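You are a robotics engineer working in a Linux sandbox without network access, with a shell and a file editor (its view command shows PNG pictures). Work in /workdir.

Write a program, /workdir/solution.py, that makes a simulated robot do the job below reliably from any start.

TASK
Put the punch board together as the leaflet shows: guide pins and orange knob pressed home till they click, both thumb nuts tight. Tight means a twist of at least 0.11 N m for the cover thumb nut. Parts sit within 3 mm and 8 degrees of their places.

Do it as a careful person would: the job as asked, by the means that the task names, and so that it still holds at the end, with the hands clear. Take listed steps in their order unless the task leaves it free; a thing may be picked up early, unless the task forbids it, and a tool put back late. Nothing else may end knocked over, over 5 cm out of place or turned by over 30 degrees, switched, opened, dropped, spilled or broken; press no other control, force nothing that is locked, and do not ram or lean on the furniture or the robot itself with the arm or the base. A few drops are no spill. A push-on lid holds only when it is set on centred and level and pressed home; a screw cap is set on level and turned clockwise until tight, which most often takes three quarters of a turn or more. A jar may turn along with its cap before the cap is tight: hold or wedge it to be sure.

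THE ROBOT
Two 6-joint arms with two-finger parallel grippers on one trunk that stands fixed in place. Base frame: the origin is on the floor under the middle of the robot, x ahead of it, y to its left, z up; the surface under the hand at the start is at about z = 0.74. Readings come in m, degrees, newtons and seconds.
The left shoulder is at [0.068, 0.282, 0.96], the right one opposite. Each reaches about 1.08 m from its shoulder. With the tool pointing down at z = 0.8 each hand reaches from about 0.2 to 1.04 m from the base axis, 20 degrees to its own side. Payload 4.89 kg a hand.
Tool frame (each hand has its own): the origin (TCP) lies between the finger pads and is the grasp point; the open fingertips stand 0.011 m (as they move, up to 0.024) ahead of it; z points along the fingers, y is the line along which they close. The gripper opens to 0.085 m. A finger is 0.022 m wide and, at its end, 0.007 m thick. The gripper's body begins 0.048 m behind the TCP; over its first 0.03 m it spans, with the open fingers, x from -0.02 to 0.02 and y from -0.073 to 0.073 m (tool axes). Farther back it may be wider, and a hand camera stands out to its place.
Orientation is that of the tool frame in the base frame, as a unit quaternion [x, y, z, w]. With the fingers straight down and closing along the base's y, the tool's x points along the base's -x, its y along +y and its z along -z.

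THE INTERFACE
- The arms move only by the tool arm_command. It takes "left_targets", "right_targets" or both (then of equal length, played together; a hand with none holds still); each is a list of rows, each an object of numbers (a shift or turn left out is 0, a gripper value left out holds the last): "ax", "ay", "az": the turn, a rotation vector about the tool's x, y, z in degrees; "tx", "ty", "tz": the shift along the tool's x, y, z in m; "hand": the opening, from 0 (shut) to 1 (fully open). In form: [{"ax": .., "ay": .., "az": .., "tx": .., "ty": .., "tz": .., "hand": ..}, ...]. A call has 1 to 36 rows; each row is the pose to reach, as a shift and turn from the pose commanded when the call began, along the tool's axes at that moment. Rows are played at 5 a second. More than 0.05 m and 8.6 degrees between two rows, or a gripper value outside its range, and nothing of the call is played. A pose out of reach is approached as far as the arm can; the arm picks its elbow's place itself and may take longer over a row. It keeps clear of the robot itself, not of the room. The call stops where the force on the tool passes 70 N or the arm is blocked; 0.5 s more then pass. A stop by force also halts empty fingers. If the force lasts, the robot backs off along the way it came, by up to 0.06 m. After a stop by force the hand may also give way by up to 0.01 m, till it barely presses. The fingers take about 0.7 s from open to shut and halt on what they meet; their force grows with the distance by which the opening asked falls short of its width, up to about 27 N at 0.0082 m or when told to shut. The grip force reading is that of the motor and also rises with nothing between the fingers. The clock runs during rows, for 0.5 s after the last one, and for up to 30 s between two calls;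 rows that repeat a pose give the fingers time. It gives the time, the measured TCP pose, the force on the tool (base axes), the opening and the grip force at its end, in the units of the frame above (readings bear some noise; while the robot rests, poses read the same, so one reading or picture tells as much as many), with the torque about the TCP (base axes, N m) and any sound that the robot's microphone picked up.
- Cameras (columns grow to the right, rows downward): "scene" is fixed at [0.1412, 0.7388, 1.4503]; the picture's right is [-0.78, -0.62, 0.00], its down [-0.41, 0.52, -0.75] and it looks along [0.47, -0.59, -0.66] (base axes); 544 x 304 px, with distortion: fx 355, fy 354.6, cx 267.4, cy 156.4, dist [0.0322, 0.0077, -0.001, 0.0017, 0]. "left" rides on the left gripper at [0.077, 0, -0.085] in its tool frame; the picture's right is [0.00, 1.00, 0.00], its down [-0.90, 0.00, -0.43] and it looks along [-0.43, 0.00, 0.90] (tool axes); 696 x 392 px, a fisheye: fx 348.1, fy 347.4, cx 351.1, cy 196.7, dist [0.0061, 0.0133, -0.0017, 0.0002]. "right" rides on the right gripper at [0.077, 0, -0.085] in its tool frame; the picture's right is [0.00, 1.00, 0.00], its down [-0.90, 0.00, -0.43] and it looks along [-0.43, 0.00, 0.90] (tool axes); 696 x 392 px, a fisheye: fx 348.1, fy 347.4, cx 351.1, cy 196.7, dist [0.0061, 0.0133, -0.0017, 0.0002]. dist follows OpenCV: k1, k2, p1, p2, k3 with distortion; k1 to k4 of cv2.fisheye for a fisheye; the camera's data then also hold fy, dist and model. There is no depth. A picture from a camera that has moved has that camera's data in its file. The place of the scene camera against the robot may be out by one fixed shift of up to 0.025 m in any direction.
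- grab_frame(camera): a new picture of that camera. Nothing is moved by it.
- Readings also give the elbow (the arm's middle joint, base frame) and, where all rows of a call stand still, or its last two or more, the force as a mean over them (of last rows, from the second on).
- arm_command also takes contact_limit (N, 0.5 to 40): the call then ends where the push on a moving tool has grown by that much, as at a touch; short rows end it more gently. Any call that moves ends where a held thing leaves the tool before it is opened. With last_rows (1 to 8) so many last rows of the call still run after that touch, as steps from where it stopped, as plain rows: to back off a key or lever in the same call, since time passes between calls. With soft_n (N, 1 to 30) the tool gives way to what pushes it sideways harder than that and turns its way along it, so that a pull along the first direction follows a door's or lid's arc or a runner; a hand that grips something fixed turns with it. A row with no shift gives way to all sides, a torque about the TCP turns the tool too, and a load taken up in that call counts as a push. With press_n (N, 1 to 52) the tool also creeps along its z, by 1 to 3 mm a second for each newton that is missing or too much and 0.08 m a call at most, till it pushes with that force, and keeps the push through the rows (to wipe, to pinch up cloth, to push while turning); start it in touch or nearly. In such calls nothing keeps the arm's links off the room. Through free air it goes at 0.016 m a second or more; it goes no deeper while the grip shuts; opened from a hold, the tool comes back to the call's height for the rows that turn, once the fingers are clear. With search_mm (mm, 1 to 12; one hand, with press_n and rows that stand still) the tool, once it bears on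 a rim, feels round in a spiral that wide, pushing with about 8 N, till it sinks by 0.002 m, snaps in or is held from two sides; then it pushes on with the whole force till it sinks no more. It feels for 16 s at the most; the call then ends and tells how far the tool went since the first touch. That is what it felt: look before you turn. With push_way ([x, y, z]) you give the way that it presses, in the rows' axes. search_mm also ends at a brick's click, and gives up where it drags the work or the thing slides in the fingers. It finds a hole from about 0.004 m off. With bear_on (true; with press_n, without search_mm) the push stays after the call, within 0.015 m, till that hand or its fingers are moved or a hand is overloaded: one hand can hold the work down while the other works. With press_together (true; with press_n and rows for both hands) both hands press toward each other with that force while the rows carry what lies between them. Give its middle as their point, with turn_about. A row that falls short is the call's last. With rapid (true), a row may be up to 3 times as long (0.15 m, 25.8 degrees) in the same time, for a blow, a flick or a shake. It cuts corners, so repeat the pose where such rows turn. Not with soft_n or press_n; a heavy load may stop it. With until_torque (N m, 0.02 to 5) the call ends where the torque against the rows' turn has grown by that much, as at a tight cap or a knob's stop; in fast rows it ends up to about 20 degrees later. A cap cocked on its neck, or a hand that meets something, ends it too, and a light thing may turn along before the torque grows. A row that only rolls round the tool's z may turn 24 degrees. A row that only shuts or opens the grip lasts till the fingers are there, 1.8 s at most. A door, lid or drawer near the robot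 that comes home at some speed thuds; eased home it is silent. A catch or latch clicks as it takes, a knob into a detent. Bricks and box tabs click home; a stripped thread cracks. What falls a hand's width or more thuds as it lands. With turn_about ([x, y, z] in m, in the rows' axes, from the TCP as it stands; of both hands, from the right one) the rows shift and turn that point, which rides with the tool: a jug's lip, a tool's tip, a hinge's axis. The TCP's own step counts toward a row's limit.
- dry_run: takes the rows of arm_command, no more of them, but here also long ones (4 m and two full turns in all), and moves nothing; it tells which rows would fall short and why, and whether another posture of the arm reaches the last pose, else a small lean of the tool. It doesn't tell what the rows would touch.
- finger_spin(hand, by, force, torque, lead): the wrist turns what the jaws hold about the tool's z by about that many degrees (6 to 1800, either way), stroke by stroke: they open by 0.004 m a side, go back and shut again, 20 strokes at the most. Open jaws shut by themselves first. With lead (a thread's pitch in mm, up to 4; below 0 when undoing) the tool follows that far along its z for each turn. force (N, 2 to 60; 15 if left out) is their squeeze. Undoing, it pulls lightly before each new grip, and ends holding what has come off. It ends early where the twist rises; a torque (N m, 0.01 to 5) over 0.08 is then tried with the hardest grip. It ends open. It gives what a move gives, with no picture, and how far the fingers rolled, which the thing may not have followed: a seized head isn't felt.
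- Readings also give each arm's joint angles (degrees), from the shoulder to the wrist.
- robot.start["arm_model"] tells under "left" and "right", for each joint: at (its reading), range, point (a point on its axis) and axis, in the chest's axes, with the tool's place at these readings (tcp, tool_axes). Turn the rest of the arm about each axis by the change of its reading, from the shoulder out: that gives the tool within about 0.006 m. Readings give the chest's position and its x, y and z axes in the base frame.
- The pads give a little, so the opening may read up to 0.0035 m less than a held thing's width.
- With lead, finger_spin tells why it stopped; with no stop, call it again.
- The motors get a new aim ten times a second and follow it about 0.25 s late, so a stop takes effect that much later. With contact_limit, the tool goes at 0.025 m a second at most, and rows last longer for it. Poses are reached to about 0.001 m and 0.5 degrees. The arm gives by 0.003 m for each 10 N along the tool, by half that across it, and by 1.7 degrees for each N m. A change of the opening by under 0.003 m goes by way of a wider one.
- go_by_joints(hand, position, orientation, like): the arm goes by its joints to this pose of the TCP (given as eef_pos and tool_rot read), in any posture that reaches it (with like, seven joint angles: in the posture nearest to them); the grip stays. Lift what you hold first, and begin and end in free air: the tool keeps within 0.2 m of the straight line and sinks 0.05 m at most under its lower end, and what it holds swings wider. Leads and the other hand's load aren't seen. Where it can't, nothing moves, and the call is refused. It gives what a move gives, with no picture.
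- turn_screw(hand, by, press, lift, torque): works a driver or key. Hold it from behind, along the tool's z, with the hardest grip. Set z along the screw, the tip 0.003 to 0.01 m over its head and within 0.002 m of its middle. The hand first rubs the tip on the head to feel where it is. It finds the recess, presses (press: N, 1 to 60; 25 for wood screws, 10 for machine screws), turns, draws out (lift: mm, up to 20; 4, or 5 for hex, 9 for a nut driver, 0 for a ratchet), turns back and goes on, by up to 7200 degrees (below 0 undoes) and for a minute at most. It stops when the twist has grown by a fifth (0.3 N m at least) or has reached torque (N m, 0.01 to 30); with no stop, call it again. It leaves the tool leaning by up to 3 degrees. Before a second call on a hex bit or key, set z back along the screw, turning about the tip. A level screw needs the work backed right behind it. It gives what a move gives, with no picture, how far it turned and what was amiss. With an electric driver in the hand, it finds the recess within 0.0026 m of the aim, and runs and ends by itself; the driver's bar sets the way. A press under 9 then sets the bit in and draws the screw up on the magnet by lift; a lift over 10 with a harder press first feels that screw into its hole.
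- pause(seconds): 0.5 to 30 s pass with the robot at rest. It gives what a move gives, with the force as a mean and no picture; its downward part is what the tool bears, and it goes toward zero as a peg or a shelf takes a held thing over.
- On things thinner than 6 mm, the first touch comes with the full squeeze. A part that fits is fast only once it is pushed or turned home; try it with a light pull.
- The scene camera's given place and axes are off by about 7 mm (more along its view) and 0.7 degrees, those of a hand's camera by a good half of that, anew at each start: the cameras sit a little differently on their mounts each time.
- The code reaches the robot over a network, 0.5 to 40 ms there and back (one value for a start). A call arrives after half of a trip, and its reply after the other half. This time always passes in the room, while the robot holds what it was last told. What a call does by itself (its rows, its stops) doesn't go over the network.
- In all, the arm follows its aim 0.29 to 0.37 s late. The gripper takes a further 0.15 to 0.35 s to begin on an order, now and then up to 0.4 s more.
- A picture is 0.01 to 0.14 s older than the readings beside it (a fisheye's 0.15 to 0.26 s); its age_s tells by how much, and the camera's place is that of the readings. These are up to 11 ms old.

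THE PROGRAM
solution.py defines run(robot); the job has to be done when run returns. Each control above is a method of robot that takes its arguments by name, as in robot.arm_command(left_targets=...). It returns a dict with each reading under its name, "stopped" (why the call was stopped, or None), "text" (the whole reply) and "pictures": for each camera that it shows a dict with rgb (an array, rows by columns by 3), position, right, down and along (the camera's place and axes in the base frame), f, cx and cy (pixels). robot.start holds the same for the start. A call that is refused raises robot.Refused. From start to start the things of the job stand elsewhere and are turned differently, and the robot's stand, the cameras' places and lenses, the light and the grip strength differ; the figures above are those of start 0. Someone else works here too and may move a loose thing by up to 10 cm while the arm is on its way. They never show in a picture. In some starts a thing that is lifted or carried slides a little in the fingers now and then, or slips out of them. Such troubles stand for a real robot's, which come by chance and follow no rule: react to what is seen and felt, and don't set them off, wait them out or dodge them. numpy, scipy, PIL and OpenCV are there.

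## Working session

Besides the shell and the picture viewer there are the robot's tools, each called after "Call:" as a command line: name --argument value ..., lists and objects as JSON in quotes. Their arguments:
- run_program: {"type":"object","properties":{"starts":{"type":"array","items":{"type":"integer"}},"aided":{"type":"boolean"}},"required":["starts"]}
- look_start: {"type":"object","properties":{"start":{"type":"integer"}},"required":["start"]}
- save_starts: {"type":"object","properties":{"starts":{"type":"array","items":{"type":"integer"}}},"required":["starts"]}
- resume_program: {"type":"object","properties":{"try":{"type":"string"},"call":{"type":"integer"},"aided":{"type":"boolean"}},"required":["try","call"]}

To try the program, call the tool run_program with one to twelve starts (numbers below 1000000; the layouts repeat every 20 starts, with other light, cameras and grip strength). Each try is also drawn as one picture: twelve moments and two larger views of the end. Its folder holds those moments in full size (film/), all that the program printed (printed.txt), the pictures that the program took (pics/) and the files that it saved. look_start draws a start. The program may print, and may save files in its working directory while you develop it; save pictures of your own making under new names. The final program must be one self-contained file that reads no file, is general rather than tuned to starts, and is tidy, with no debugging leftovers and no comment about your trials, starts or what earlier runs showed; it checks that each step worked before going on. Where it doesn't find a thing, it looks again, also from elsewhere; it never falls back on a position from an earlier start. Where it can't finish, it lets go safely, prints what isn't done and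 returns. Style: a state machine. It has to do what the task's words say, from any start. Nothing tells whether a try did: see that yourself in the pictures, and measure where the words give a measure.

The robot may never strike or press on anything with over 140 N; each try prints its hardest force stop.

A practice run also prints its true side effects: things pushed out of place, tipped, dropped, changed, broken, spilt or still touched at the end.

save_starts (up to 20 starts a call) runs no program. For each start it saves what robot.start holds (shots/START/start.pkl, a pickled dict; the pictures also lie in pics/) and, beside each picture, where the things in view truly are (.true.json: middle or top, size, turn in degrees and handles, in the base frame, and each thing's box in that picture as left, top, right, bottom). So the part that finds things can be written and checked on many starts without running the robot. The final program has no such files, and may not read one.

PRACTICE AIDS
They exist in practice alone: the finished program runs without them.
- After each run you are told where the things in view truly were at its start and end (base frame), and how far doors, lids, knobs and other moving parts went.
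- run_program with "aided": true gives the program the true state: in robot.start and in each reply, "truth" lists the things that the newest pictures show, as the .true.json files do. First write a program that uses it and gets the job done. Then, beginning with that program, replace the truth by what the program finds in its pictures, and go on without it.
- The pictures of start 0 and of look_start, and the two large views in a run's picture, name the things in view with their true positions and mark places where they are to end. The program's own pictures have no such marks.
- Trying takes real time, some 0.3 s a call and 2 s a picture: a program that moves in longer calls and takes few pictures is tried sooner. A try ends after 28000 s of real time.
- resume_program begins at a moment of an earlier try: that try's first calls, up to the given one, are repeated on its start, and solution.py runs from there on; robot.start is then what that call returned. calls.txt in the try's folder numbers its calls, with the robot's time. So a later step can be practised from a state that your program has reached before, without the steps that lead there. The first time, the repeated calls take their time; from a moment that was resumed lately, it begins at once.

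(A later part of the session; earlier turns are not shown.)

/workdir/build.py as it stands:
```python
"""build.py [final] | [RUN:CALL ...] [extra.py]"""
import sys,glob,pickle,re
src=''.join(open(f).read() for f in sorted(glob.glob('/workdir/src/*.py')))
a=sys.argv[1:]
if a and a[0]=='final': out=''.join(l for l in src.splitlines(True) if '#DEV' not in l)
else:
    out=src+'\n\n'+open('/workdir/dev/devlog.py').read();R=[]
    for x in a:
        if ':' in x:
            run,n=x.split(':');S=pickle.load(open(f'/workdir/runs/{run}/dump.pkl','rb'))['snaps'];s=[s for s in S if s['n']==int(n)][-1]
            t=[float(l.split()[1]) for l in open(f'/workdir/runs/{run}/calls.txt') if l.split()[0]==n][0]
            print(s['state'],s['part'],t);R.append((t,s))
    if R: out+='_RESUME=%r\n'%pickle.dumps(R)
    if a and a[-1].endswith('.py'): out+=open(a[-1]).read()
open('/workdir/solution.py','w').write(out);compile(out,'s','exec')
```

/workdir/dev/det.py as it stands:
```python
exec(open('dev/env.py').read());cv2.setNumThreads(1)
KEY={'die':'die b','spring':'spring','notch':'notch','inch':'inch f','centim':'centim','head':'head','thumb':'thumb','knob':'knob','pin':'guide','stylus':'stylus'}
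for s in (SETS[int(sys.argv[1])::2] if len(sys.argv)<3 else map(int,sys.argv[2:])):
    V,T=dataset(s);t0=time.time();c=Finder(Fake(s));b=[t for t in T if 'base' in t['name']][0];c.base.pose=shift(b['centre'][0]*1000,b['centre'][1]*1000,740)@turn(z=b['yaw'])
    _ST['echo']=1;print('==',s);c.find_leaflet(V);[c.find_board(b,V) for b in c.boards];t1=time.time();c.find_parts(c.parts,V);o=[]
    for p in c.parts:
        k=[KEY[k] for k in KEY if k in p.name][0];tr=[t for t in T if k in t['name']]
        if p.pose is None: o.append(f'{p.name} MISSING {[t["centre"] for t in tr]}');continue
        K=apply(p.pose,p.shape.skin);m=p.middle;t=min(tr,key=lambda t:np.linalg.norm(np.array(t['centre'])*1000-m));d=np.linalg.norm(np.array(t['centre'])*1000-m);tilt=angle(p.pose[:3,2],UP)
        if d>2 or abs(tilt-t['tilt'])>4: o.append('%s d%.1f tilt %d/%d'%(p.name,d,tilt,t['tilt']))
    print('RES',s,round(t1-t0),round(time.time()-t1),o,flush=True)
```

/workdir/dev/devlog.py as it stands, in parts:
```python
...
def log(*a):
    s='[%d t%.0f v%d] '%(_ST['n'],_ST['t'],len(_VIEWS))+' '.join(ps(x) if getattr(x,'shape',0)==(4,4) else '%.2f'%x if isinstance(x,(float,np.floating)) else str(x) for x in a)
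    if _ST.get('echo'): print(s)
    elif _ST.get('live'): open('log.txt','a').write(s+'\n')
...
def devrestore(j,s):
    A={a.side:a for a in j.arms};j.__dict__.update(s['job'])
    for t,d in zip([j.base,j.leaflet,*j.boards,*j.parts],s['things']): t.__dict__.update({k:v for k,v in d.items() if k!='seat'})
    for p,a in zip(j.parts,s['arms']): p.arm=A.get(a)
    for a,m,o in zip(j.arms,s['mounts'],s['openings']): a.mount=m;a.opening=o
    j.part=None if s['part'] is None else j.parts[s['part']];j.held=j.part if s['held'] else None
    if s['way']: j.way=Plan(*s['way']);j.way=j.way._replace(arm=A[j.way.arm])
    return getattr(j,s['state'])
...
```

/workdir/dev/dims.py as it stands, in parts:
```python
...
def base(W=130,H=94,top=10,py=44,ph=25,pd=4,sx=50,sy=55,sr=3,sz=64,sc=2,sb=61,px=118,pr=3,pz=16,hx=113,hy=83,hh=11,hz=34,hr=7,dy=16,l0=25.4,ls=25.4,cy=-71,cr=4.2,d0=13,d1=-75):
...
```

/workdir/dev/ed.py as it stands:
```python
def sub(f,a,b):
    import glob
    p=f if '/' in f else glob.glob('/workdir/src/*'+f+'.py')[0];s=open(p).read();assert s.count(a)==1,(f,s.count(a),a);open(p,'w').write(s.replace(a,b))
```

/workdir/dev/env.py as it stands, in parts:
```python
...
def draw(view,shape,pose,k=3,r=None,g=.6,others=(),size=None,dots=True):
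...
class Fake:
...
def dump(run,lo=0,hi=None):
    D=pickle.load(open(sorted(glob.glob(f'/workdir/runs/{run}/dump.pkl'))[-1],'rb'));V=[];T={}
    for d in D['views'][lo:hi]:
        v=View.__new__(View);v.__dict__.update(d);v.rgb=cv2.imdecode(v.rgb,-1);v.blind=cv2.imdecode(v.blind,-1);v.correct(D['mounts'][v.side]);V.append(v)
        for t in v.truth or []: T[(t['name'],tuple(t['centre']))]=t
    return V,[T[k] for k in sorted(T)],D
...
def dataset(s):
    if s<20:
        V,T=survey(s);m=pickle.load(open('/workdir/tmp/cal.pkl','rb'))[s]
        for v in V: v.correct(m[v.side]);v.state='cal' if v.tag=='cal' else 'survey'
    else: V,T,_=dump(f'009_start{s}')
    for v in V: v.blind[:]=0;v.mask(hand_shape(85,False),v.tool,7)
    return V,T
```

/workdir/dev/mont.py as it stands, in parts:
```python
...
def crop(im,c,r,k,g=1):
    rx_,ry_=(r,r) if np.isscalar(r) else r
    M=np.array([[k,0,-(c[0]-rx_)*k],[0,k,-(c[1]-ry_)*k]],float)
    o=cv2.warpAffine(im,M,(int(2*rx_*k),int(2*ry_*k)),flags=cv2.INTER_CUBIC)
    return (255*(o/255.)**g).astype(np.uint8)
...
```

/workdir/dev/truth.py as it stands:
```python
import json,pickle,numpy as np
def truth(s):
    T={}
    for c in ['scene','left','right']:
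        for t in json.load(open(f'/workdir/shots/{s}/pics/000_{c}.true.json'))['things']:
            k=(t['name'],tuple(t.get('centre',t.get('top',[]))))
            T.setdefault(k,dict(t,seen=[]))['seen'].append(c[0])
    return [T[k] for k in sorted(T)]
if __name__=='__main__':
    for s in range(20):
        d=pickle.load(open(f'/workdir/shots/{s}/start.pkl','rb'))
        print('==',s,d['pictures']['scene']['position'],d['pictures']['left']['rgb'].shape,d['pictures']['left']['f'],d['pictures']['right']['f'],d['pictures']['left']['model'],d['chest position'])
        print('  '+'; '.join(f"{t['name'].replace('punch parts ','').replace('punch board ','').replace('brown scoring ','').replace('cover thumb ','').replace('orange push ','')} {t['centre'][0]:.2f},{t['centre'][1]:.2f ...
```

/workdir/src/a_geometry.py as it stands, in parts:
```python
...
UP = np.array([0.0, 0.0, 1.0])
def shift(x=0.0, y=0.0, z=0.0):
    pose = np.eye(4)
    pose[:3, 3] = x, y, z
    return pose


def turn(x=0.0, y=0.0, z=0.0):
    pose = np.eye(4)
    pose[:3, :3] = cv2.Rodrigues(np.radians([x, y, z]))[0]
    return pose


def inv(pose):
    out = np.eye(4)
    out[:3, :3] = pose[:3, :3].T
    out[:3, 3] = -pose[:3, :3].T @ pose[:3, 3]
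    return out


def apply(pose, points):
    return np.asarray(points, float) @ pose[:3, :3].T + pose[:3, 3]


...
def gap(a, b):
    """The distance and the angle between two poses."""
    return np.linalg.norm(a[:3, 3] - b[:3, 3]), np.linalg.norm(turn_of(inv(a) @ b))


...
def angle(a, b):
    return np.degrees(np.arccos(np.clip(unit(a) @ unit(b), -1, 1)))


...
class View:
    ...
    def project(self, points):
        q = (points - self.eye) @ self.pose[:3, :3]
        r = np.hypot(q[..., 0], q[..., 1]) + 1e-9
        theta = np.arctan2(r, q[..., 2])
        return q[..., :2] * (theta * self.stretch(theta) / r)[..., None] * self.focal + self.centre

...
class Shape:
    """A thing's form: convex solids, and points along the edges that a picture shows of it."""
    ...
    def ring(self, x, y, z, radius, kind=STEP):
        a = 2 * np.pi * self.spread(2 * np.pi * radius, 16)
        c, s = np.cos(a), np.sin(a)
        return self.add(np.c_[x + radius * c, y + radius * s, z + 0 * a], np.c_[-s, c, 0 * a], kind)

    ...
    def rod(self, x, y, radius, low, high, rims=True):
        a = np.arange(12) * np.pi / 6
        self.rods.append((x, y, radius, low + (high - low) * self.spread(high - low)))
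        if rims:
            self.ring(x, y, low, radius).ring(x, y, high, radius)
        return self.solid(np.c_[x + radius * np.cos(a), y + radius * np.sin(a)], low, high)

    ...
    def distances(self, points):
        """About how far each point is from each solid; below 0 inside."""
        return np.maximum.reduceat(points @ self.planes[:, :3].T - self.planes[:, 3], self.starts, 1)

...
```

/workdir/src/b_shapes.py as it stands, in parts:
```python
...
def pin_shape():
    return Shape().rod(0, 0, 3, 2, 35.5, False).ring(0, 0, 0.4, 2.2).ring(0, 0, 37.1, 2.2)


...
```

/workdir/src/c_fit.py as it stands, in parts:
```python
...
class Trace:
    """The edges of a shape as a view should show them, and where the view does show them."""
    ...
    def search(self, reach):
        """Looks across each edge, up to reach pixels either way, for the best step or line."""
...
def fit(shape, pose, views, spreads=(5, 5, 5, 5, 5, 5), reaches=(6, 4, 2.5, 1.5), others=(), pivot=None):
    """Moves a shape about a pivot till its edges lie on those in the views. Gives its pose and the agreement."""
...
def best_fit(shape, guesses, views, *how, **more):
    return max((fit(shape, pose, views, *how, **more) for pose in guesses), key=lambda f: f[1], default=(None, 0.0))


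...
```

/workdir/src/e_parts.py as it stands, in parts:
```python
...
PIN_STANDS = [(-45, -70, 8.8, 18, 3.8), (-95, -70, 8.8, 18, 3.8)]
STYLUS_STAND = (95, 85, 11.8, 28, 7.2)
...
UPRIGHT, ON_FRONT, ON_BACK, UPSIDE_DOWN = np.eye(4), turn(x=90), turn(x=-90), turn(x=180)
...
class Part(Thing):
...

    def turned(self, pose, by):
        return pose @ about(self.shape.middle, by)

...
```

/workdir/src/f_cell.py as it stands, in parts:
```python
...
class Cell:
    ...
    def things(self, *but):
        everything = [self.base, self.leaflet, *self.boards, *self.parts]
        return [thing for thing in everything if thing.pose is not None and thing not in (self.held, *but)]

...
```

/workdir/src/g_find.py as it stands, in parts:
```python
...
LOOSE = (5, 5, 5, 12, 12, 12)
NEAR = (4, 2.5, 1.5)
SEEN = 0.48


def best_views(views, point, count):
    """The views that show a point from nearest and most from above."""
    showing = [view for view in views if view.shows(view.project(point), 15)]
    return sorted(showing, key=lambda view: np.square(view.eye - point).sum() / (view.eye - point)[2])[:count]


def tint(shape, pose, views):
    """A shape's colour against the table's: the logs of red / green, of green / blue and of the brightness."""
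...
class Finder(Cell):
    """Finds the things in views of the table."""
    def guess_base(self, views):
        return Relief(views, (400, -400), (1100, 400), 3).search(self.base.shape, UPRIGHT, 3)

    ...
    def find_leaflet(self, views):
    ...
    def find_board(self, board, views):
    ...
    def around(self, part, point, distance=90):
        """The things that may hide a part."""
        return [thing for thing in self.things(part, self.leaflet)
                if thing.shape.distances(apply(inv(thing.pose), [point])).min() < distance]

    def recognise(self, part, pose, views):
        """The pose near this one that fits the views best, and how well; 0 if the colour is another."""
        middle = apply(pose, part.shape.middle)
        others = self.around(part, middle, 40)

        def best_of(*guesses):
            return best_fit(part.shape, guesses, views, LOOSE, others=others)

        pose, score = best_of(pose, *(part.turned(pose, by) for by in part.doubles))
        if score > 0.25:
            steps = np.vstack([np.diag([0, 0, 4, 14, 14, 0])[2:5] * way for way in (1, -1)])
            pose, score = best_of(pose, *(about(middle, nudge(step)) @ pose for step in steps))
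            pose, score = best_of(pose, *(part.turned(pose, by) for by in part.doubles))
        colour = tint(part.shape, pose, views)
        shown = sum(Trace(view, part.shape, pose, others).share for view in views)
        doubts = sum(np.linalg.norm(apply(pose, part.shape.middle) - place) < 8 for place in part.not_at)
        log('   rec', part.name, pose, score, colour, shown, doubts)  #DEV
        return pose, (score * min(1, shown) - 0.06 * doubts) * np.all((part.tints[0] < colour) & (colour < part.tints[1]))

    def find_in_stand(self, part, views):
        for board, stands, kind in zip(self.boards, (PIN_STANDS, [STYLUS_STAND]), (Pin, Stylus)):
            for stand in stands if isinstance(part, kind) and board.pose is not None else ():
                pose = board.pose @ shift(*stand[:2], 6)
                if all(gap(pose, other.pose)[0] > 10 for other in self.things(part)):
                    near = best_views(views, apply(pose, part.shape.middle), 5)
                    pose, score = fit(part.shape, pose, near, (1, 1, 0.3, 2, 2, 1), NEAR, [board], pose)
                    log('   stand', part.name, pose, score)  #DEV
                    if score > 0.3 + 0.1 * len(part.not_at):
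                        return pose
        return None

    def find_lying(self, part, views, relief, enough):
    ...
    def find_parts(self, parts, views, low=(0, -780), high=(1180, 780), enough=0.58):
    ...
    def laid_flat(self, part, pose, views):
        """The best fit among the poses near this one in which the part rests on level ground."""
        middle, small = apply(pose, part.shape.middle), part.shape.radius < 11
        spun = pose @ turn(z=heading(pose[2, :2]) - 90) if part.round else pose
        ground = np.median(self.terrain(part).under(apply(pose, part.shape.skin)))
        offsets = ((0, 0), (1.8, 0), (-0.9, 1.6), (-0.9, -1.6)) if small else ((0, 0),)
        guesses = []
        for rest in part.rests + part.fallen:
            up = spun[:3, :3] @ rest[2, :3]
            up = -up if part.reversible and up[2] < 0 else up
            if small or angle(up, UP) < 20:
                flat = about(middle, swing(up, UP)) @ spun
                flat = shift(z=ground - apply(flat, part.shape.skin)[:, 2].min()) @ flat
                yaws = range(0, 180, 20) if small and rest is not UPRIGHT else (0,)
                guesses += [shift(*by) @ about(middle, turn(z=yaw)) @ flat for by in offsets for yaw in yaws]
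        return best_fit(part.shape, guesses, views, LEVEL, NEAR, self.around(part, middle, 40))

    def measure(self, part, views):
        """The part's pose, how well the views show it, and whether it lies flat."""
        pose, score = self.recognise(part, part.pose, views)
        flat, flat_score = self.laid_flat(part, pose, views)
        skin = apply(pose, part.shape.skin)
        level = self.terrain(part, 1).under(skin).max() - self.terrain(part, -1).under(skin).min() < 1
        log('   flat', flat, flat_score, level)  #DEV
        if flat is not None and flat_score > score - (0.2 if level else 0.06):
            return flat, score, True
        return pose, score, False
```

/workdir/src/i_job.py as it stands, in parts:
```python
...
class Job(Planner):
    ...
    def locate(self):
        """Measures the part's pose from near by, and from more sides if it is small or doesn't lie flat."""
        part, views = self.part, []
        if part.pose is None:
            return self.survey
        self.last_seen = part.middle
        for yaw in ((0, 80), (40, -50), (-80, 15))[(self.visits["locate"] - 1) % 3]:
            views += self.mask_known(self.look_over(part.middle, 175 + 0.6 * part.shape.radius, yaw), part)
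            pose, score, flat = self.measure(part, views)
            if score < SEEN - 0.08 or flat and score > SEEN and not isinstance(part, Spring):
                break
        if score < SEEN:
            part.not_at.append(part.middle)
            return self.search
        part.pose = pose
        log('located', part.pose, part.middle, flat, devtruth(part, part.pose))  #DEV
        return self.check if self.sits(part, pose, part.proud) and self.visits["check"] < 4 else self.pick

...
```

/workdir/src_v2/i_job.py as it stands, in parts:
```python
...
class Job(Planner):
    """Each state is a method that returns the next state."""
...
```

```bash
cd /workdir && cat > tmp/t2.py <<'E'
exec(open('dev/env.py').read())
shapes={r:Shape().rod(0, 0, 3, 2, 35.5, False).ring(0, 0, z, r).ring(0, 0, 37.5-z, r) for r,z in((1.4,0),(1.6,0),(1.8,.2),(2.2,.4))}
ims=[]
for run in ('013_start41','013_start43','013_start53'):
    V,T,D=dump(run);S=D['snaps']
    for a,b in zip(S,S[1:]):
        if a['state'] in('locate','search') and a['part'] in(1,2) and b['v']>a['v']:
            j=Job(Fake(41));devrestore(j,dict(a,state='search'));p=j.part;vs=V[a['v']:b['v']]
            for t in {tuple(t['centre']):t for v in vs for t in v.truth if 'guide' in t['name']}.values():
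                c=np.array(t['centre'])*1000;near=[v for v in best_views(vs,c,4) if np.linalg.norm(v.eye-c)<260]
                if len(near)<2: continue
                o=[]
                for r,s in shapes.items():
                    g=[shift(*c)@turn(z=y)@turn(x=t['tilt'])@shift(z=-18.75) for y in (range(0,360,10) if t['tilt']>5 else [0])]
                    oth=[x for x in j.around(p,c,40) if not isinstance(x,Pin)]
                    pose,sc=best_fit(s,g,near,(1,1,.3,.01,.01,5),NEAR,oth);p2,s2=fit(s,pose,near,LOOSE,others=oth)
                    o.append('%.2f/%.2f d%.1f a%d'%(sc,s2,np.linalg.norm(apply(p2,s.middle)-c),angle(p2[:3,2],pose[:3,2])))
                print(run[-2:],a['v'],len(near),t['tilt'],c.round(),o)
                if t['tilt']>5: ims.append(draw(near[0],s,pose,size=300,r=45,dots=False)[:298,:298])
while len(ims)%4: ims.append(0*ims[0])
cv2.imwrite('tmp/a.png',np.vstack([np.hstack(ims[k:k+4]) for k in range(0,len(ims),4)])[...,::-1])
E
python3 tmp/t2.py
```

```text
41 41 2 0 [725. 370. 765.] ['0.82/0.83 d0.8 a1', '0.75/0.77 d0.8 a2', '0.66/0.66 d0.4 a1', '0.50/0.59 d1.5 a5']
41 41 2 0 [725. 320. 765.] ['0.82/0.82 d0.3 a0', '0.75/0.75 d0.1 a0', '0.63/0.65 d0.5 a2', '0.52/0.63 d1.3 a5']
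41 45 3 0 [795.  83. 769.] ['0.79/0.80 d0.3 a0', '0.77/0.79 d0.4 a0', '0.74/0.76 d0.4 a1', '0.64/0.68 d0.9 a1']
41 50 2 0 [795.  83. 769.] ['0.79/0.80 d0.7 a0', '0.75/0.76 d0.9 a0', '0.68/0.69 d0.9 a0', '0.54/0.63 d1.7 a0']
41 57 2 0 [726. 370. 765.] ['0.73/0.77 d0.6 a1', '0.70/0.74 d0.7 a1', '0.64/0.66 d0.7 a2', '0.54/0.61 d1.0 a4']
43 41 2 0 [675. 520. 765.] ['0.76/0.78 d0.6 a1', '0.76/0.80 d0.7 a2', '0.73/0.77 d0.7 a3', '0.64/0.78 d0.9 a3']
43 41 2 0 [675. 470. 765.] ['0.76/0.76 d0.3 a0', '0.75/0.76 d0.4 a1', '0.67/0.68 d0.4 a1', '0.50/0.59 d1.0 a4']
43 50 2 90 [838. 153. 753.] ['0.58/0.58 d1.6 a1', '0.58/0.57 d1.2 a1', '0.59/0.58 d1.0 a0', '0.57/0.57 d0.8 a0']
43 52 4 90 [838. 153. 753.] ['0.52/0.52 d1.1 a1', '0.52/0.52 d1.0 a1', '0.52/0.53 d1.0 a0', '0.52/0.52 d1.1 a1']
43 63 2 90 [838. 153. 753.] ['0.63/0.66 d2.6 a2', '0.62/0.65 d2.7 a2', '0.63/0.67 d2.9 a1', '0.65/0.66 d2.8 a1']
43 68 2 90 [838. 153. 753.] ['0.72/0.73 d0.4 a0', '0.72/0.73 d0.3 a0', '0.70/0.71 d0.3 a1', '0.70/0.71 d0.3 a1']
43 70 2 90 [838. 153. 753.] ['0.56/0.61 d1.5 a3', '0.57/0.62 d1.5 a2', '0.56/0.63 d1.4 a3', '0.56/0.63 d1.2 a3']
43 72 2 90 [838. 153. 753.] ['0.50/0.51 d1.1 a0', '0.50/0.51 d1.1 a0', '0.50/0.51 d1.1 a0', '0.48/0.50 d1.3 a2']
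43 74 2 90 [838. 153. 753.] ['0.72/0.74 d0.4 a0', '0.73/0.74 d0.2 a1', '0.70/0.73 d0.3 a1', '0.69/0.72 d0.1 a2']
43 76 2 90 [838. 153. 753.] ['0.57/0.61 d1.0 a2', '0.57/0.61 d1.0 a3', '0.56/0.60 d1.0 a3', '0.55/0.59 d0.9 a4']
43 78 2 90 [838. 153. 753.] ['0.53/0.53 d1.4 a0', '0.53/0.53 d1.3 a0', '0.52/0.53 d1.2 a0', '0.53/0.54 d1.1 a1']
43 80 4 90 [838. 153. 753.] ['0.51/0.54 d1.9 a3', '0.50/0.54 d1.9 a3', '0.49/0.54 d2.2 a4', '0.46/0.54 d2.0 a5']
43 92 2 90 [838. 153. 753.] ['0.52/0.60 d1.7 a3', '0.52/0.58 d1.5 a2', '0.53/0.61 d1.7 a4', '0.54/0.54 d1.3 a1']
43 94 2 90 [838. 153. 753.] ['0.49/0.53 d1.2 a2', '0.51/0.53 d0.9 a1', '0.51/0.53 d1.3 a3', '0.50/0.52 d0.7 a1']
53 41 2 0 [720. 434. 765.] ['0.76/0.81 d1.3 a2', '0.72/0.78 d1.3 a2', '0.65/0.68 d1.3 a2', '0.52/0.56 d1.3 a4']
53 41 2 0 [723. 384. 765.] ['0.79/0.82 d0.4 a1', '0.74/0.76 d0.3 a1', '0.67/0.67 d0.3 a0', '0.49/0.54 d1.3 a3']
53 47 2 90 [685.  22. 743.] ['0.64/0.65 d1.1 a4', '0.64/0.67 d1.1 a1', '0.66/0.69 d1.2 a0', '0.67/0.70 d1.1 a0']
53 49 3 90 [685.  22. 743.] ['0.64/0.63 d0.5 a3', '0.64/0.63 d0.4 a3', '0.64/0.65 d0.5 a2', '0.62/0.64 d0.5 a2']
53 54 2 90 [685.  22. 743.] ['0.67/0.72 d1.1 a5', '0.69/0.72 d0.8 a2', '0.72/0.73 d0.9 a0', '0.74/0.74 d0.6 a0']
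53 64 2 90 [899.  28. 763.] ['0.57/0.58 d0.7 a0', '0.60/0.60 d0.4 a0', '0.62/0.62 d0.5 a0', '0.63/0.63 d0.6 a0']
53 66 2 90 [899.  28. 763.] ['0.65/0.67 d1.5 a3', '0.67/0.67 d1.3 a2', '0.67/0.68 d1.3 a2', '0.69/0.69 d1.4 a2']
53 68 2 90 [899.  28. 763.] ['0.47/0.58 d3.2 a1', '0.47/0.53 d3.4 a5', '0.46/0.52 d3.0 a1', '0.47/0.58 d3.6 a7']
53 70 2 90 [899.  28. 763.] ['0.57/0.57 d0.1 a0', '0.59/0.59 d0.4 a0', '0.61/0.61 d0.4 a0', '0.62/0.61 d0.3 a0']
53 72 2 90 [899.  28. 763.] ['0.63/0.65 d1.5 a3', '0.65/0.65 d1.2 a1', '0.65/0.66 d1.3 a2', '0.64/0.67 d1.3 a2']
53 74 2 90 [899.  28. 763.] ['0.54/0.55 d1.8 a2', '0.52/0.57 d1.2 a9', '0.52/0.51 d1.0 a9', '0.52/0.53 d1.4 a10']
53 76 2 90 [899.  28. 763.] ['0.59/0.61 d1.1 a0', '0.63/0.63 d0.9 a0', '0.62/0.65 d0.9 a0', '0.64/0.67 d0.8 a0']
53 78 2 90 [899.  28. 763.] ['0.61/0.65 d1.5 a2', '0.61/0.66 d1.5 a2', '0.62/0.66 d1.4 a2', '0.61/0.67 d1.5 a2']
```

```bash
cd /workdir && cat > tmp/e.py <<'E'
exec(open('dev/ed.py').read())
sub('shapes','.ring(0, 0, 0.4, 2.2).ring(0, 0, 37.1, 2.2)','.ring(0, 0, 0, 1.5).ring(0, 0, 37.5, 1.5)')
sub('find','''        """The pose near this one that fits the views best, and how well; 0 if the colour is another."""
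''','''        """The pose near this one that fits the views best, and how far it can be believed."""
''')
sub('find','''        colour = tint(part.shape, pose, views)
        shown = sum(Trace(view, part.shape, pose, others).share for view in views)
        doubts = sum(np.linalg.norm(apply(pose, part.shape.middle) - place) < 8 for place in part.not_at)
        log('   rec', part.name, pose, score, colour, shown, doubts)  #DEV
        return pose, (score * min(1, shown) - 0.06 * doubts) * np.all((part.tints[0] < colour) & (colour < part.tints[1]))

    def find_in_stand(self, part, views):
        for board, stands, kind in zip(self.boards, (PIN_STANDS, [STYLUS_STAND]), (Pin, Stylus)):
            for stand in stands if isinstance(part, kind) and board.pose is not None else ():
                pose = board.pose @ shift(*stand[:2], 6)
                if all(gap(pose, other.pose)[0] > 10 for other in self.things(part)):
                    near = best_views(views, apply(pose, part.shape.middle), 5)
                    pose, score = fit(part.shape, pose, near, (1, 1, 0.3, 2, 2, 1), NEAR, [board], pose)
                    log('   stand', part.name, pose, score)  #DEV
                    if score > 0.3 + 0.1 * len(part.not_at):
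                        return pose
        return None
''','''        return pose, self.credit(part, pose, score, views)

    def free_stands(self, part):
        """The poses that the part would have in the stands that are made for it and hold no other."""
        poses = [board.pose @ shift(x, y, 6)
                 for board, stands, kind in zip(self.boards, (PIN_STANDS, [STYLUS_STAND]), (Pin, Stylus))
                 for x, y, *_ in stands if isinstance(part, kind) and board.pose is not None]
        return [pose for pose in poses if all(gap(pose, other.pose)[0] > 10 for other in self.things(part))]

    def fit_in_stand(self, part, stand, views):
        return fit(part.shape, stand, views, (1, 1, 0.3, 1, 1, 1), NEAR, self.around(part, stand[:3, 3], 40), stand)

    def find_in_stand(self, part, views):
        for stand in self.free_stands(part):
            pose, score = self.fit_in_stand(part, stand, best_views(views, apply(stand, part.shape.middle), 5))
            log('   stand', part.name, pose, score)  #DEV
            if score > 0.3 + 0.1 * part.doubts(pose):
                return pose
        return None
''')
sub('find','''    def recognise(self, part, pose, views):
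''','''    def credit(self, part, pose, score, views):
        """A fit's score, less if little of the part shows or it wasn't there before; 0 if the colour is another."""
        colour, others = tint(part.shape, pose, views), self.around(part, apply(pose, part.shape.middle), 40)
        shown = sum(Trace(view, part.shape, pose, others).share for view in views)
        log('   rec', part.name, pose, score, colour, shown, part.doubts(pose))  #DEV
        if np.all((part.tints[0] < colour) & (colour < part.tints[1])):
            return score * min(1, shown) - 0.06 * part.doubts(pose)
        return 0.0

    def recognise(self, part, pose, views):
''')
sub('parts','''    def turned(self, pose, by):''','''    def doubts(self, pose):
        """How often the part has been looked for there in vain."""
        return sum(np.linalg.norm(apply(pose, self.shape.middle) - place) < 8 for place in self.not_at)

    def turned(self, pose, by):''')
sub('find','''        flat, flat_score = self.laid_flat(part, pose, views)
        skin = apply(pose, part.shape.skin)
''','''        for stand in self.free_stands(part):
            if np.linalg.norm((stand - pose)[:3] @ (*part.shape.middle, 1)) < 4:
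                return self.fit_in_stand(part, stand, views)[0], score, True
        fits = [self.laid_flat(part, near, views) for near in (part.pose, pose)]
        flat, flat_score = max(fits, key=lambda f: f[1])
        skin = apply(pose, part.shape.skin)
''')
sub('find','''            return flat, score, True
''','''            return flat, max(score, self.credit(part, flat, flat_score, views)), True
''')
E
python3 tmp/e.py; (python3 dev/refind.py locate 013_start41 013_start43 013_start45 013_start46 > tmp/l0.txt 2>&1 & python3 dev/refind.py locate 013_start48 013_start49 013_start51 013_start53 > tmp/l1.txt 2>&1; wait); cat > tmp/flt.py <<'E'
import sys,re,numpy as np
n=0
for l in sys.stdin:
    m=re.search(r"tilt (\d+) (\S+) (\w+) \('true', (\d+), array\((.*?)\)",l);n+=1
    if m:
        d=np.linalg.norm(eval(m[5]));t=abs(int(m[1])-int(m[4]));t=min(t,abs(180-t))
        if d<1.6 and t<4 and float(m[2])>.55 and m[3]=='True': continue
    print(l.strip()[9:].replace("array",""))
print(n)
E
cat tmp/l0.txt tmp/l1.txt | python3 tmp/flt.py
```

```text
41 114 centimetre fence tilt 10 0.85 False ('true', 10, ([ 0.2,  0.3, -0.1])) 0s
43 34 die block tilt 1 0.74 False ('true', 0, ([ 0.1, -0.1, -0.4])) 0s
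43 50 left guide pin tilt 0 0.24 True ('true', 90, ([  7.8,  19.8, -25.1])) 0s
43 57 left guide pin tilt 90 0.00 True ('true', 90, ([-143.7,  163.3,   10. ])) 0s
43 59 left guide pin tilt 90 0.00 True ('true', 90, ([-132.5,  167.2,   10. ])) 0s
43 61 left guide pin tilt 90 0.00 True ('true', 90, ([-131. ,  166.9,   10. ])) 0s
43 72 left guide pin tilt 89 0.48 True ('true', 90, ([0. , 0.8, 0. ])) 0s
43 76 left guide pin tilt 89 0.55 True ('true', 90, ([-0.3,  1. ,  0. ])) 0s
43 78 left guide pin tilt 89 0.45 True ('true', 90, ([-0.7,  1.7,  0. ])) 0s
43 85 left guide pin tilt 0 0.12 True ('true', 90, ([135.3, -66.9, -15.7])) 0s
43 94 left guide pin tilt 89 0.47 True ('true', 90, ([0.2, 0.6, 0. ])) 0s
45 61 left spring tilt 0 0.55 True ('true', 0, ([ 0. , -0. ,  0.4])) 1s
45 88 left spring tilt 90 0.55 True ('true', 0, ([-1.9,  2.1,  1.2])) 2s
45 100 left spring tilt 90 0.13 True ('true', 90, ([-13.8,  18. ,   0.2])) 1s
45 205 right spring tilt 179 0.31 True ('true', 180, ([-106. ,  484.1,   14.4])) 2s
45 212 right spring tilt 0 0.29 True ('true', 180, ([ 34.1, 317. ,  14.4])) 1s
45 219 right spring tilt 89 0.11 True ('true', 180, ([-173.5,  345.7,  -19.6])) 1s
45 226 right spring tilt 0 0.00 True ('true', 180, ([-367.1,  166.3,   20.4])) 0s
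46 37 die block tilt 0 0.11 True ('true', 0, ([ 16. , -51.3,   0.6])) 0s
46 92 notch punch tilt 89 0.16 True ('true', 35, ([135.8, -89.4, -14.4])) 0s
48 58 right guide pin tilt 0 0.22 True ('true', 65, ([ -9.9,  -0.7, -18. ])) 0s
48 67 right guide pin tilt 11 0.44 False ('true', 90, ([-9.8,  1.1,  4.2])) 0s
48 69 right guide pin tilt 18 0.45 False ('true', 90, ([-13.4,  -0.9,   9.4])) 0s
48 71 right guide pin tilt 55 0.54 False ('true', 90, ([-3.6,  0.2,  8.1])) 0s
48 73 right guide pin tilt 66 0.42 False ('true', 90, ([-0.1,  0.1,  2.5])) 0s
48 90 left spring tilt 90 0.13 True ('true', 90, ([-21.6,  11.5,   0.2])) 1s
48 114 left spring tilt 89 0.54 True ('true', 90, ([ 0.6, -2.8,  0.2])) 1s
48 129 left spring tilt 89 0.38 True ('true', 90, ([-10.4,   0.2,   0.9])) 2s
49 83 notch punch tilt 8 0.55 False ('true', 8, ([ 0.2, -0.5,  1. ])) 1s
49 90 notch punch tilt 0 0.20 True ('true', 36, ([ 2.5,  1.8, -6.8])) 0s
51 91 head cover tilt 2 0.75 False ('true', 3, ([0.1, 0.3, 0.1])) 1s
51 105 right thumb nut tilt 0 0.55 True ('true', 0, ([-0.1,  0.4, -0. ])) 0s
53 34 die block tilt 4 0.79 False ('true', 6, ([0. , 0.2, 0.9])) 1s
53 47 left guide pin tilt 0 0.24 True ('true', 90, ([ 11.2,  -2.3, -15.8])) 0s
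53 64 left guide pin tilt 31 0.48 False ('true', 90, ([ 6.7, -0.1,  4.3])) 0s
53 66 left guide pin tilt 54 0.36 False ('true', 90, ([ 3.3, -0.3,  8.1])) 0s
53 68 left guide pin tilt 72 0.69 False ('true', 90, ([-1.3,  2.3,  5. ])) 0s
53 70 left guide pin tilt 79 0.63 False ('true', 90, ([-0.1, -0.3,  2.4])) 0s
53 74 left guide pin tilt 74 0.64 False ('true', 90, ([-0.7,  1.2,  3.8])) 0s
53 76 left guide pin tilt 81 0.63 False ('true', 90, ([-0.2,  0.3,  2.7])) 0s
108
```

```bash
cd /workdir && ECHO=1 python3 dev/refind.py locate 013_start53:68:70:76 013_start48:73 2>&1 | cut -c1-200; cat > tmp/t1.py <<'E'
exec(open('dev/env.py').read())
ims=[]
for run,ns,c in(('013_start53',(68,69,70,71),(899,28,763)),('013_start48',(71,72,73,74),None)):
    V,T,D=dump(run,ns[0],ns[-1]+1)
    if c is None: c=[np.array(t['centre'])*1000 for t in T if 'guide' in t['name'] and t['tilt']>60][0]
    ims+=[np.ascontiguousarray(crop(v.rgb,v.project(np.array(c,float)),60,2.5,.6))[:298,:298] for v in V]
cv2.imwrite('tmp/a.png',np.vstack([np.hstack(ims[k:k+4]) for k in range(0,len(ims),4)])[...,::-1])
E
python3 tmp/t1.py
```

```text
[0 t0 v0]    rec left guide pin (882.5 24.4 752.3 | -139.5 -68.4 -34.2) 0.70 [ 0.04  0.05 -0.15] 0.98 0
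[0 t0 v0]    flat (881.1 24.5 762.4 | 94.2 -0.0 90.0) 0.44 False
013_start53 68 left guide pin tilt 72 0.69 False ('true', 90, array([-1.3,  2.3,  5. ])) 0s
[0 t0 v0]    rec left guide pin (880.8 30.2 757.2 | 132.1 -76.0 41.2) 0.63 [ 0.05  0.05 -0.52] 1.26 0
[0 t0 v0]    flat (880.8 29.8 762.4 | 84.7 0.0 90.0) 0.45 False
013_start53 70 left guide pin tilt 79 0.63 False ('true', 90, array([-0.1, -0.3,  2.4])) 0s
[0 t0 v0]    rec left guide pin (880.7 29.0 757.5 | 109.5 -69.3 65.0) 0.63 [ 0.04  0.05 -0.48] 1.35 0
[0 t0 v0]    flat (880.7 28.6 762.4 | 86.6 -0.0 90.0) 0.56 False
013_start53 76 left guide pin tilt 81 0.63 False ('true', 90, array([-0.2,  0.3,  2.7])) 0s
[0 t0 v0]    rec right guide pin (736.3 -42.7 753.0 | 176.3 -66.0 -7.0) 0.42 [ 0.04  0.04 -0.47] 1.73 0
[0 t0 v0]    flat None 0.00 False
013_start48 73 right guide pin tilt 66 0.42 False ('true', 90, array([-0.1,  0.1,  2.5])) 0s
```

View /workdir/tmp/a.png

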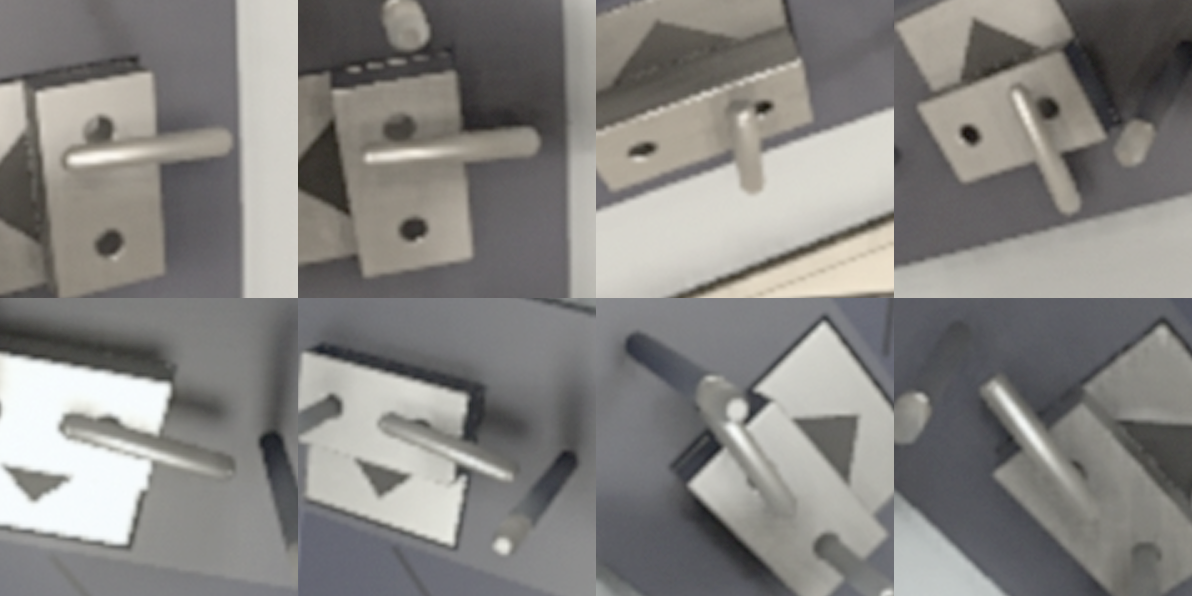

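```bash
cd /workdir && cat > tmp/e.py <<'E'
exec(open('dev/ed.py').read())
sub('find','''        """A fit's score, less if little of the part shows or it wasn't there before; 0 if the colour is another."""
        colour, others = tint(part.shape, pose, views), self.around(part, apply(pose, part.shape.middle), 40)
        shown = sum(Trace(view, part.shape, pose, others).share for view in views)
        log('   rec', part.name, pose, score, colour, shown, part.doubts(pose))  #DEV
        if np.all((part.tints[0] < colour) & (colour < part.tints[1])):
            return score * min(1, shown) - 0.06 * part.doubts(pose)
        return 0.0
''','''        """A fit's score; less if the part hardly shows, lies sunk in something or is of another colour."""
        colour, others = tint(part.shape, pose, views), self.around(part, apply(pose, part.shape.middle), 40)
        shown = sum(Trace(view, part.shape, pose, others).share for view in views)
        sunk = max([0] + [-1 - thing.shape.distances(apply(inv(thing.pose) @ pose, part.shape.skin)).min()
                          for thing in others if abs(pose[2, 2]) < 0.96])
        log('   rec', part.name, pose, score, colour, shown, sunk, part.doubts(pose))  #DEV
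        if np.all((part.tints[0] < colour) & (colour < part.tints[1])):
            return score * min(1, shown) - 0.03 * sunk - 0.06 * part.doubts(pose)
        return 0.0
''')
sub('find','''        middle, small = apply(pose, part.shape.middle), part.shape.radius < 11
''','''        middle, small = apply(pose, part.shape.middle), isinstance(part, Spring)
''')
sub('find','''(-0.9, -1.6)) if small else ((0, 0),)''','''(-0.9, -1.6)) if part.round else ((0, 0),)''')
sub('find','''            if small or angle(up, UP) < 20:''','''            if small or angle(up, UP) < (60 if part.round else 20):''')
sub('find','''                yaws = range(0, 180, 20) if small and rest is not UPRIGHT else (0,)
''','''                yaws = (0,) if rest is UPRIGHT else range(0, 180, 20) if small else (0, 5, -5)
''')
sub('find','SEEN = 0.48\n','GLIMPSED, SEEN = 0.41, 0.48\n')
sub('job','''            if score < SEEN - 0.08 or flat and score > SEEN and not isinstance(part, Spring):
                break
        if score < SEEN:
''','''            if score < 0.3 or flat and score > 0.55 and not isinstance(part, Spring):
                break
        if score < GLIMPSED:
''')
E
python3 tmp/e.py; (python3 dev/refind.py locate 013_start41 013_start43 013_start45 013_start46 > tmp/l0.txt 2>&1 & python3 dev/refind.py locate 013_start48 013_start49 013_start51 013_start53 > tmp/l1.txt 2>&1; wait); cat tmp/l0.txt tmp/l1.txt | python3 tmp/flt.py | awk '{s=0; for(i=1;i<=NF;i++) if($i ~ /^-?0\.[0-9][0-9]$/){s=$i;break}; if(s>0.33) print}'
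```

```text
41 114 centimetre fence tilt 10 0.85 False ('true', 10, ([ 0.2,  0.3, -0.1])) 1s
43 34 die block tilt 1 0.74 False ('true', 0, ([ 0.1, -0.1, -0.4])) 1s
43 70 left guide pin tilt 90 0.54 True ('true', 90, ([-0.1,  0.6,  0. ])) 1s
43 72 left guide pin tilt 89 0.52 True ('true', 90, ([1.3, 3. , 0. ])) 1s
43 76 left guide pin tilt 89 0.55 True ('true', 90, ([-0.3,  0.7,  0. ])) 1s
43 78 left guide pin tilt 89 0.52 True ('true', 90, ([0.6, 0.8, 0. ])) 1s
43 92 left guide pin tilt 90 0.51 True ('true', 90, ([-0.1,  1. ,  0. ])) 1s
43 94 left guide pin tilt 90 0.53 True ('true', 90, ([1.5, 2.7, 0. ])) 1s
45 61 left spring tilt 0 0.55 True ('true', 0, ([ 0. , -0. ,  0.4])) 2s
45 88 left spring tilt 90 0.55 True ('true', 0, ([-1.9,  2.1,  1.2])) 2s
48 67 right guide pin tilt 11 0.44 False ('true', 90, ([-9.8,  1.1,  4.2])) 1s
48 73 right guide pin tilt 89 0.42 True ('true', 90, ([-1.2,  0.5,  0.7])) 1s
48 114 left spring tilt 89 0.54 True ('true', 90, ([ 0.6, -2.8,  0.2])) 2s
48 129 left spring tilt 89 0.38 True ('true', 90, ([-10.4,   0.2,   0.9])) 2s
49 83 notch punch tilt 8 0.55 False ('true', 8, ([ 0.2, -0.5,  1. ])) 1s
51 91 head cover tilt 2 0.75 False ('true', 3, ([0.1, 0.3, 0.1])) 1s
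51 105 right thumb nut tilt 0 0.55 True ('true', 0, ([-0.1,  0.4, -0. ])) 1s
53 34 die block tilt 4 0.79 False ('true', 6, ([0. , 0.2, 0.9])) 1s
53 64 left guide pin tilt 90 0.37 True ('true', 90, ([ 7.9, -2.6,  0.6])) 0s
53 68 left guide pin tilt 89 0.51 True ('true', 90, ([-0.3, -1. ,  0.6])) 1s
53 70 left guide pin tilt 90 0.52 True ('true', 90, ([0.3, 0.1, 0.6])) 1s
53 74 left guide pin tilt 90 0.53 True ('true', 90, ([-1. ,  0.1,  0.6])) 1s
```

```bash
cd /workdir && python3 build.py && (nohup python3 dev/det.py 0 > tmp/det0.txt 2>&1 &) ; (nohup python3 dev/det.py 1 > tmp/det1.txt 2>&1 &) ; sleep 560; grep -h RES tmp/det?.txt | cut -c1-200
```

```text
RES 0 21 42 ['right spring d1.1 tilt 6/0']
RES 2 18 48 []
RES 24 19 48 ['left spring d1.1 tilt 4/0', 'right spring d1.3 tilt 11/0']
RES 26 21 41 ['right spring d3.0 tilt 17/0']
RES 8 17 36 ['right spring d0.8 tilt 4/0']
RES 30 21 42 ['right spring d575.5 tilt 20/0']
RES 32 21 65 ['left spring d2.4 tilt 6/0', 'right spring d4.3 tilt 149/0']
RES 34 20 43 []
RES 1 17 40 []
RES 23 23 40 ['left spring d1.7 tilt 7/0', 'right spring d1.5 tilt 7/0']
RES 5 18 47 ['right spring d1.9 tilt 4/0']
RES 7 19 46 ['right spring d2.6 tilt 162/0']
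RES 29 17 40 ['left spring d1.2 tilt 9/0', 'right spring d1.8 tilt 12/0', 'left thumb nut d0.8 tilt 4/0']
RES 31 25 45 ['left spring d0.6 tilt 5/0', 'right spring d0.4 tilt 5/0']
RES 13 18 45 ['right spring d0.6 tilt 15/0']
RES 35 22 38 []
RES 17 15 39 ['left spring d1.9 tilt 9/0', 'right spring d0.9 tilt 7/0', 'notch punch d2.5 tilt 36/36', 'left thumb nut d2.1 tilt 1/0', 'orange knob d2.0 tilt 0/0', 'stylus d2.3 tilt 0/0']
```

Call:
run_program --starts '[60,62,64,67,70,72,74,75,76,77,78,79]' --aided true

```text
start 60: the simulator could not run this start; take another

start 62: the simulator could not run this start; take another

start 64: the simulator could not run this start; take another

start 67: the simulator could not run this start; take another

start 70: the simulator could not run this start; take another

start 72: the simulator could not run this start; take another

start 74: the simulator could not run this start; take another

start 75: the simulator could not run this start; take another

start 76: the simulator could not run this start; take another

start 77: the simulator could not run this start; take another

start 78: the simulator could not run this start; take another

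start 79: the simulator could not run this start; take another
```

```bash
cd /workdir; ls -la runs | tail -16; free -m; df -h /workdir /tmp | cat; ps aux --sort=-rss | head -6 | cut -c1-160; grep -h RES tmp/det?.txt | tail -4 | cut -c1-200; du -sh runs; wc -c solution.py
```

```text
drwxr-xr-x  4 agent agent 4096 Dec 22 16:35 013_start48
drwxr-xr-x  4 agent agent 4096 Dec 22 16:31 013_start49
drwxr-xr-x  4 agent agent 4096 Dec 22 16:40 013_start51
drwxr-xr-x  4 agent agent 4096 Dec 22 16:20 013_start53
drwxr-xr-x  4 agent agent 4096 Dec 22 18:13 014_start60
drwxr-xr-x  4 agent agent 4096 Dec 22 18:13 014_start62
drwxr-xr-x  4 agent agent 4096 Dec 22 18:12 014_start64
drwxr-xr-x  4 agent agent 4096 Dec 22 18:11 014_start67
drwxr-xr-x  4 agent agent 4096 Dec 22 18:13 014_start70
drwxr-xr-x  4 agent agent 4096 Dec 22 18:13 014_start72
drwxr-xr-x  4 agent agent 4096 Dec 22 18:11 014_start74
drwxr-xr-x  4 agent agent 4096 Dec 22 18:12 014_start75
drwxr-xr-x  4 agent agent 4096 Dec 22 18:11 014_start76
drwxr-xr-x  4 agent agent 4096 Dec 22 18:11 014_start77
drwxr-xr-x  4 agent agent 4096 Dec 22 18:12 014_start78
drwxr-xr-x  4 agent agent 4096 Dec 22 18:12 014_start79
               total        used        free      shared  buff/cache   available
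Mem:            3984         322        3714          13         145        3662
Swap:              0           0           0
Filesystem      Size  Used Avail Use% Mounted on
/dev/vda        252G  3.7G   78G   5% /
/dev/vda        252G  3.7G   78G   5% /
USER       PID %CPU %MEM    VSZ   RSS TTY      STAT START   TIME COMMAND
root         1  0.4  0.3  66224 13768 ?        S<Ll 13:22   1:17 /process_api --firecracker-init --addr 0.0.0.0:2024 --max-ws-buffer-size 32768 --block-local-co
agent    11399  0.0  0.1   7112  4220 ?        R    18:28   0:00 ps aux --sort=-rss
agent    11390  0.0  0.0   6180  3436 ?        S    18:28   0:00 bash /dev/fd/3
agent      445  0.0  0.0   6180  3428 ?        Ss   13:22   0:00 bash /dev/fd/3
RES 13 18 45 ['right spring d0.6 tilt 15/0']
RES 35 22 38 []
RES 17 15 39 ['left spring d1.9 tilt 9/0', 'right spring d0.9 tilt 7/0', 'notch punch d2.5 tilt 36/36', 'left thumb nut d2.1 tilt 1/0', 'orange knob d2.0 tilt 0/0', 'stylus d2.3 tilt 0/0']
RES 39 20 45 ['left spring d2.3 tilt 7/0', 'right spring d2.7 tilt 23/0']
2.0G	runs
92111 solution.py
```

```bash
cd /workdir && ls -la runs/014_start60; for d in runs/014*; do echo $d $(tail -1 $d/log.txt | cut -c1-110) $(cat $d/printed.txt 2>/dev/null | tail -2); done; tail -3 tmp/det0.txt | cut -c1-200; grep -c RES tmp/det?.txt
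```

```text
total 124
drwxr-xr-x  4 agent agent  4096 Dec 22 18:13 .
drwxr-xr-x 53 agent agent  4096 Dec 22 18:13 ..
drwxr-xr-x  2 agent agent  4096 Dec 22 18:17 .link
-rw-r--r--  1 agent agent   649 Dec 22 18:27 log.txt
drwxr-xr-x  2 agent agent  4096 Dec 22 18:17 pics
-rw-r--r--  1 agent agent     0 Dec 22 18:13 printed.txt
-rw-r--r--  1 agent agent  9320 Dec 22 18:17 replies.txt
-rw-r--r--  1 agent agent 92111 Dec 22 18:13 solution.py
runs/014_start60 [71 t128 v34] board with the stylus (645.1 -334.9 740.0 | -90.0 0.0 0.0) 0.69
runs/014_start62 [71 t126 v34] board with the pins (695.5 324.9 740.0 | -90.1 -0.0 0.0) 0.62
runs/014_start64 [71 t128 v34] STATE take_stock die block
runs/014_start67 [71 t124 v34] found inch fence (732.1 349.1 746.3 | -52.6 -0.1 -0.9) 0.90
runs/014_start70 [71 t126 v34] STATE take_stock die block
runs/014_start72 [71 t125 v34] board with the pins (693.3 240.2 740.0 | -88.4 -0.0 0.0) 0.75
runs/014_start74 [71 t127 v34] stand stylus (830.3 -479.7 746.1 | -89.9 -0.1 0.1) 0.66
runs/014_start75 [71 t125 v34] STATE take_stock die block
runs/014_start76 [71 t129 v34] stand stylus (779.9 -430.0 745.9 | -89.9 -0.0 0.1) 0.70
runs/014_start77 [71 t122 v34] found head cover (971.2 -252.9 743.9 | 145.1 -3.4 5.8) 0.81
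runs/014_start78 [71 t123 v34] STATE take_stock die block
runs/014_start79 [71 t126 v34] STATE take_stock die block
[0 t0 v0]    rec right spring (741.5 -277.8 748.3 | 1.5 0.4 3.6) 0.48 [-0.01 -0.01 -1.27] 2.06 0 0
[0 t0 v0] found right spring (676.1 178.4 740.2 | -23.1 6.1 4.1) 0.61
RES 38 21 37 ['right spring d0.7 tilt 7/0']
tmp/det0.txt:10
tmp/det1.txt:10
```

```bash
cd /workdir && rm -rf runs/014_start*; cat > tmp/prof.py <<'E'
exec(open('dev/env.py').read())
import cProfile,pstats,resource
rss=lambda:resource.getrusage(0).ru_maxrss//1024
print('base',rss())
s=30;V,T=dataset(s);print('views',len(V),rss());c=Finder(Fake(s));b=[t for t in T if 'base' in t['name']][0];c.base.pose=shift(b['centre'][0]*1000,b['centre'][1]*1000,740)@turn(z=b['yaw'])
def go():
    for f in (lambda:c.guess_base(V),lambda:c.find_leaflet(V),lambda:[c.find_board(b,V) for b in c.boards],lambda:c.find_parts(c.parts,V)):
        t,p=time.time(),time.process_time();f();print(round(time.time()-t,1),round(time.process_time()-p,1),rss())
cProfile.run('go()','tmp/p.out');pstats.Stats('tmp/p.out').sort_stats('tottime').print_stats(16)
E
python3 tmp/prof.py | cut -c1-150; python3 -c "
import numpy,cv2;print(cv2.getNumThreads());import os;print({k:v for k,v in os.environ.items() if 'THREAD' in k})"; dmesg 2>/dev/null | tail -3
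```

```text
base 82
views 36 133
5.3 5.7 423
8.4 8.5 424
12.9 13.8 478
39.4 41.6 478
Tue Dec 22 18:44:29 2026    tmp/p.out

         5612205 function calls (5612128 primitive calls) in 65.977 seconds

   Ordered by: internal time
   List reduced from 421 to 16 due to restriction <16>

   ncalls  tottime  percall  cumtime  percall filename:lineno(function)
   122580   11.997    0.000   11.997    0.000 {scaleAdd}
   305735   10.285    0.000   10.285    0.000 {method 'reduce' of 'numpy.ufunc' objects}
    35512    8.165    0.000    8.165    0.000 {remap}
   165183    6.545    0.000    8.029    0.000 /workdir/src/a_geometry.py:107(project)
        5    1.941    0.388   21.002    4.200 /workdir/src/c_relief.py:39(__init__)
     8520    1.909    0.000   14.631    0.002 /workdir/src/c_fit.py:36(search)
     8520    1.809    0.000    3.045    0.000 /workdir/src/c_fit.py:22(crowded)
   165183    1.484    0.000    1.484    0.000 /workdir/src/a_geometry.py:103(stretch)
      545    1.389    0.003    1.389    0.003 {GaussianBlur}
    15128    1.191    0.000    1.357    0.000 /workdir/src/a_geometry.py:138(shows)
   169645    0.981    0.000    1.027    0.000 /workdir/src/a_geometry.py:37(apply)
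      687    0.966    0.001   17.453    0.025 /workdir/src/c_relief.py:69(scores)
   104768    0.922    0.000    0.922    0.000 {method 'astype' of 'numpy.ndarray' objects}
    17040    0.917    0.000    3.611    0.000 /workdir/src/c_fit.py:30(response)
      180    0.882    0.005    7.951    0.044 /workdir/src/c_relief.py:26(edge_field)
     3024    0.882    0.000    0.882    0.000 /workdir/src/c_relief.py:64(<genexpr>)


2
{}
```

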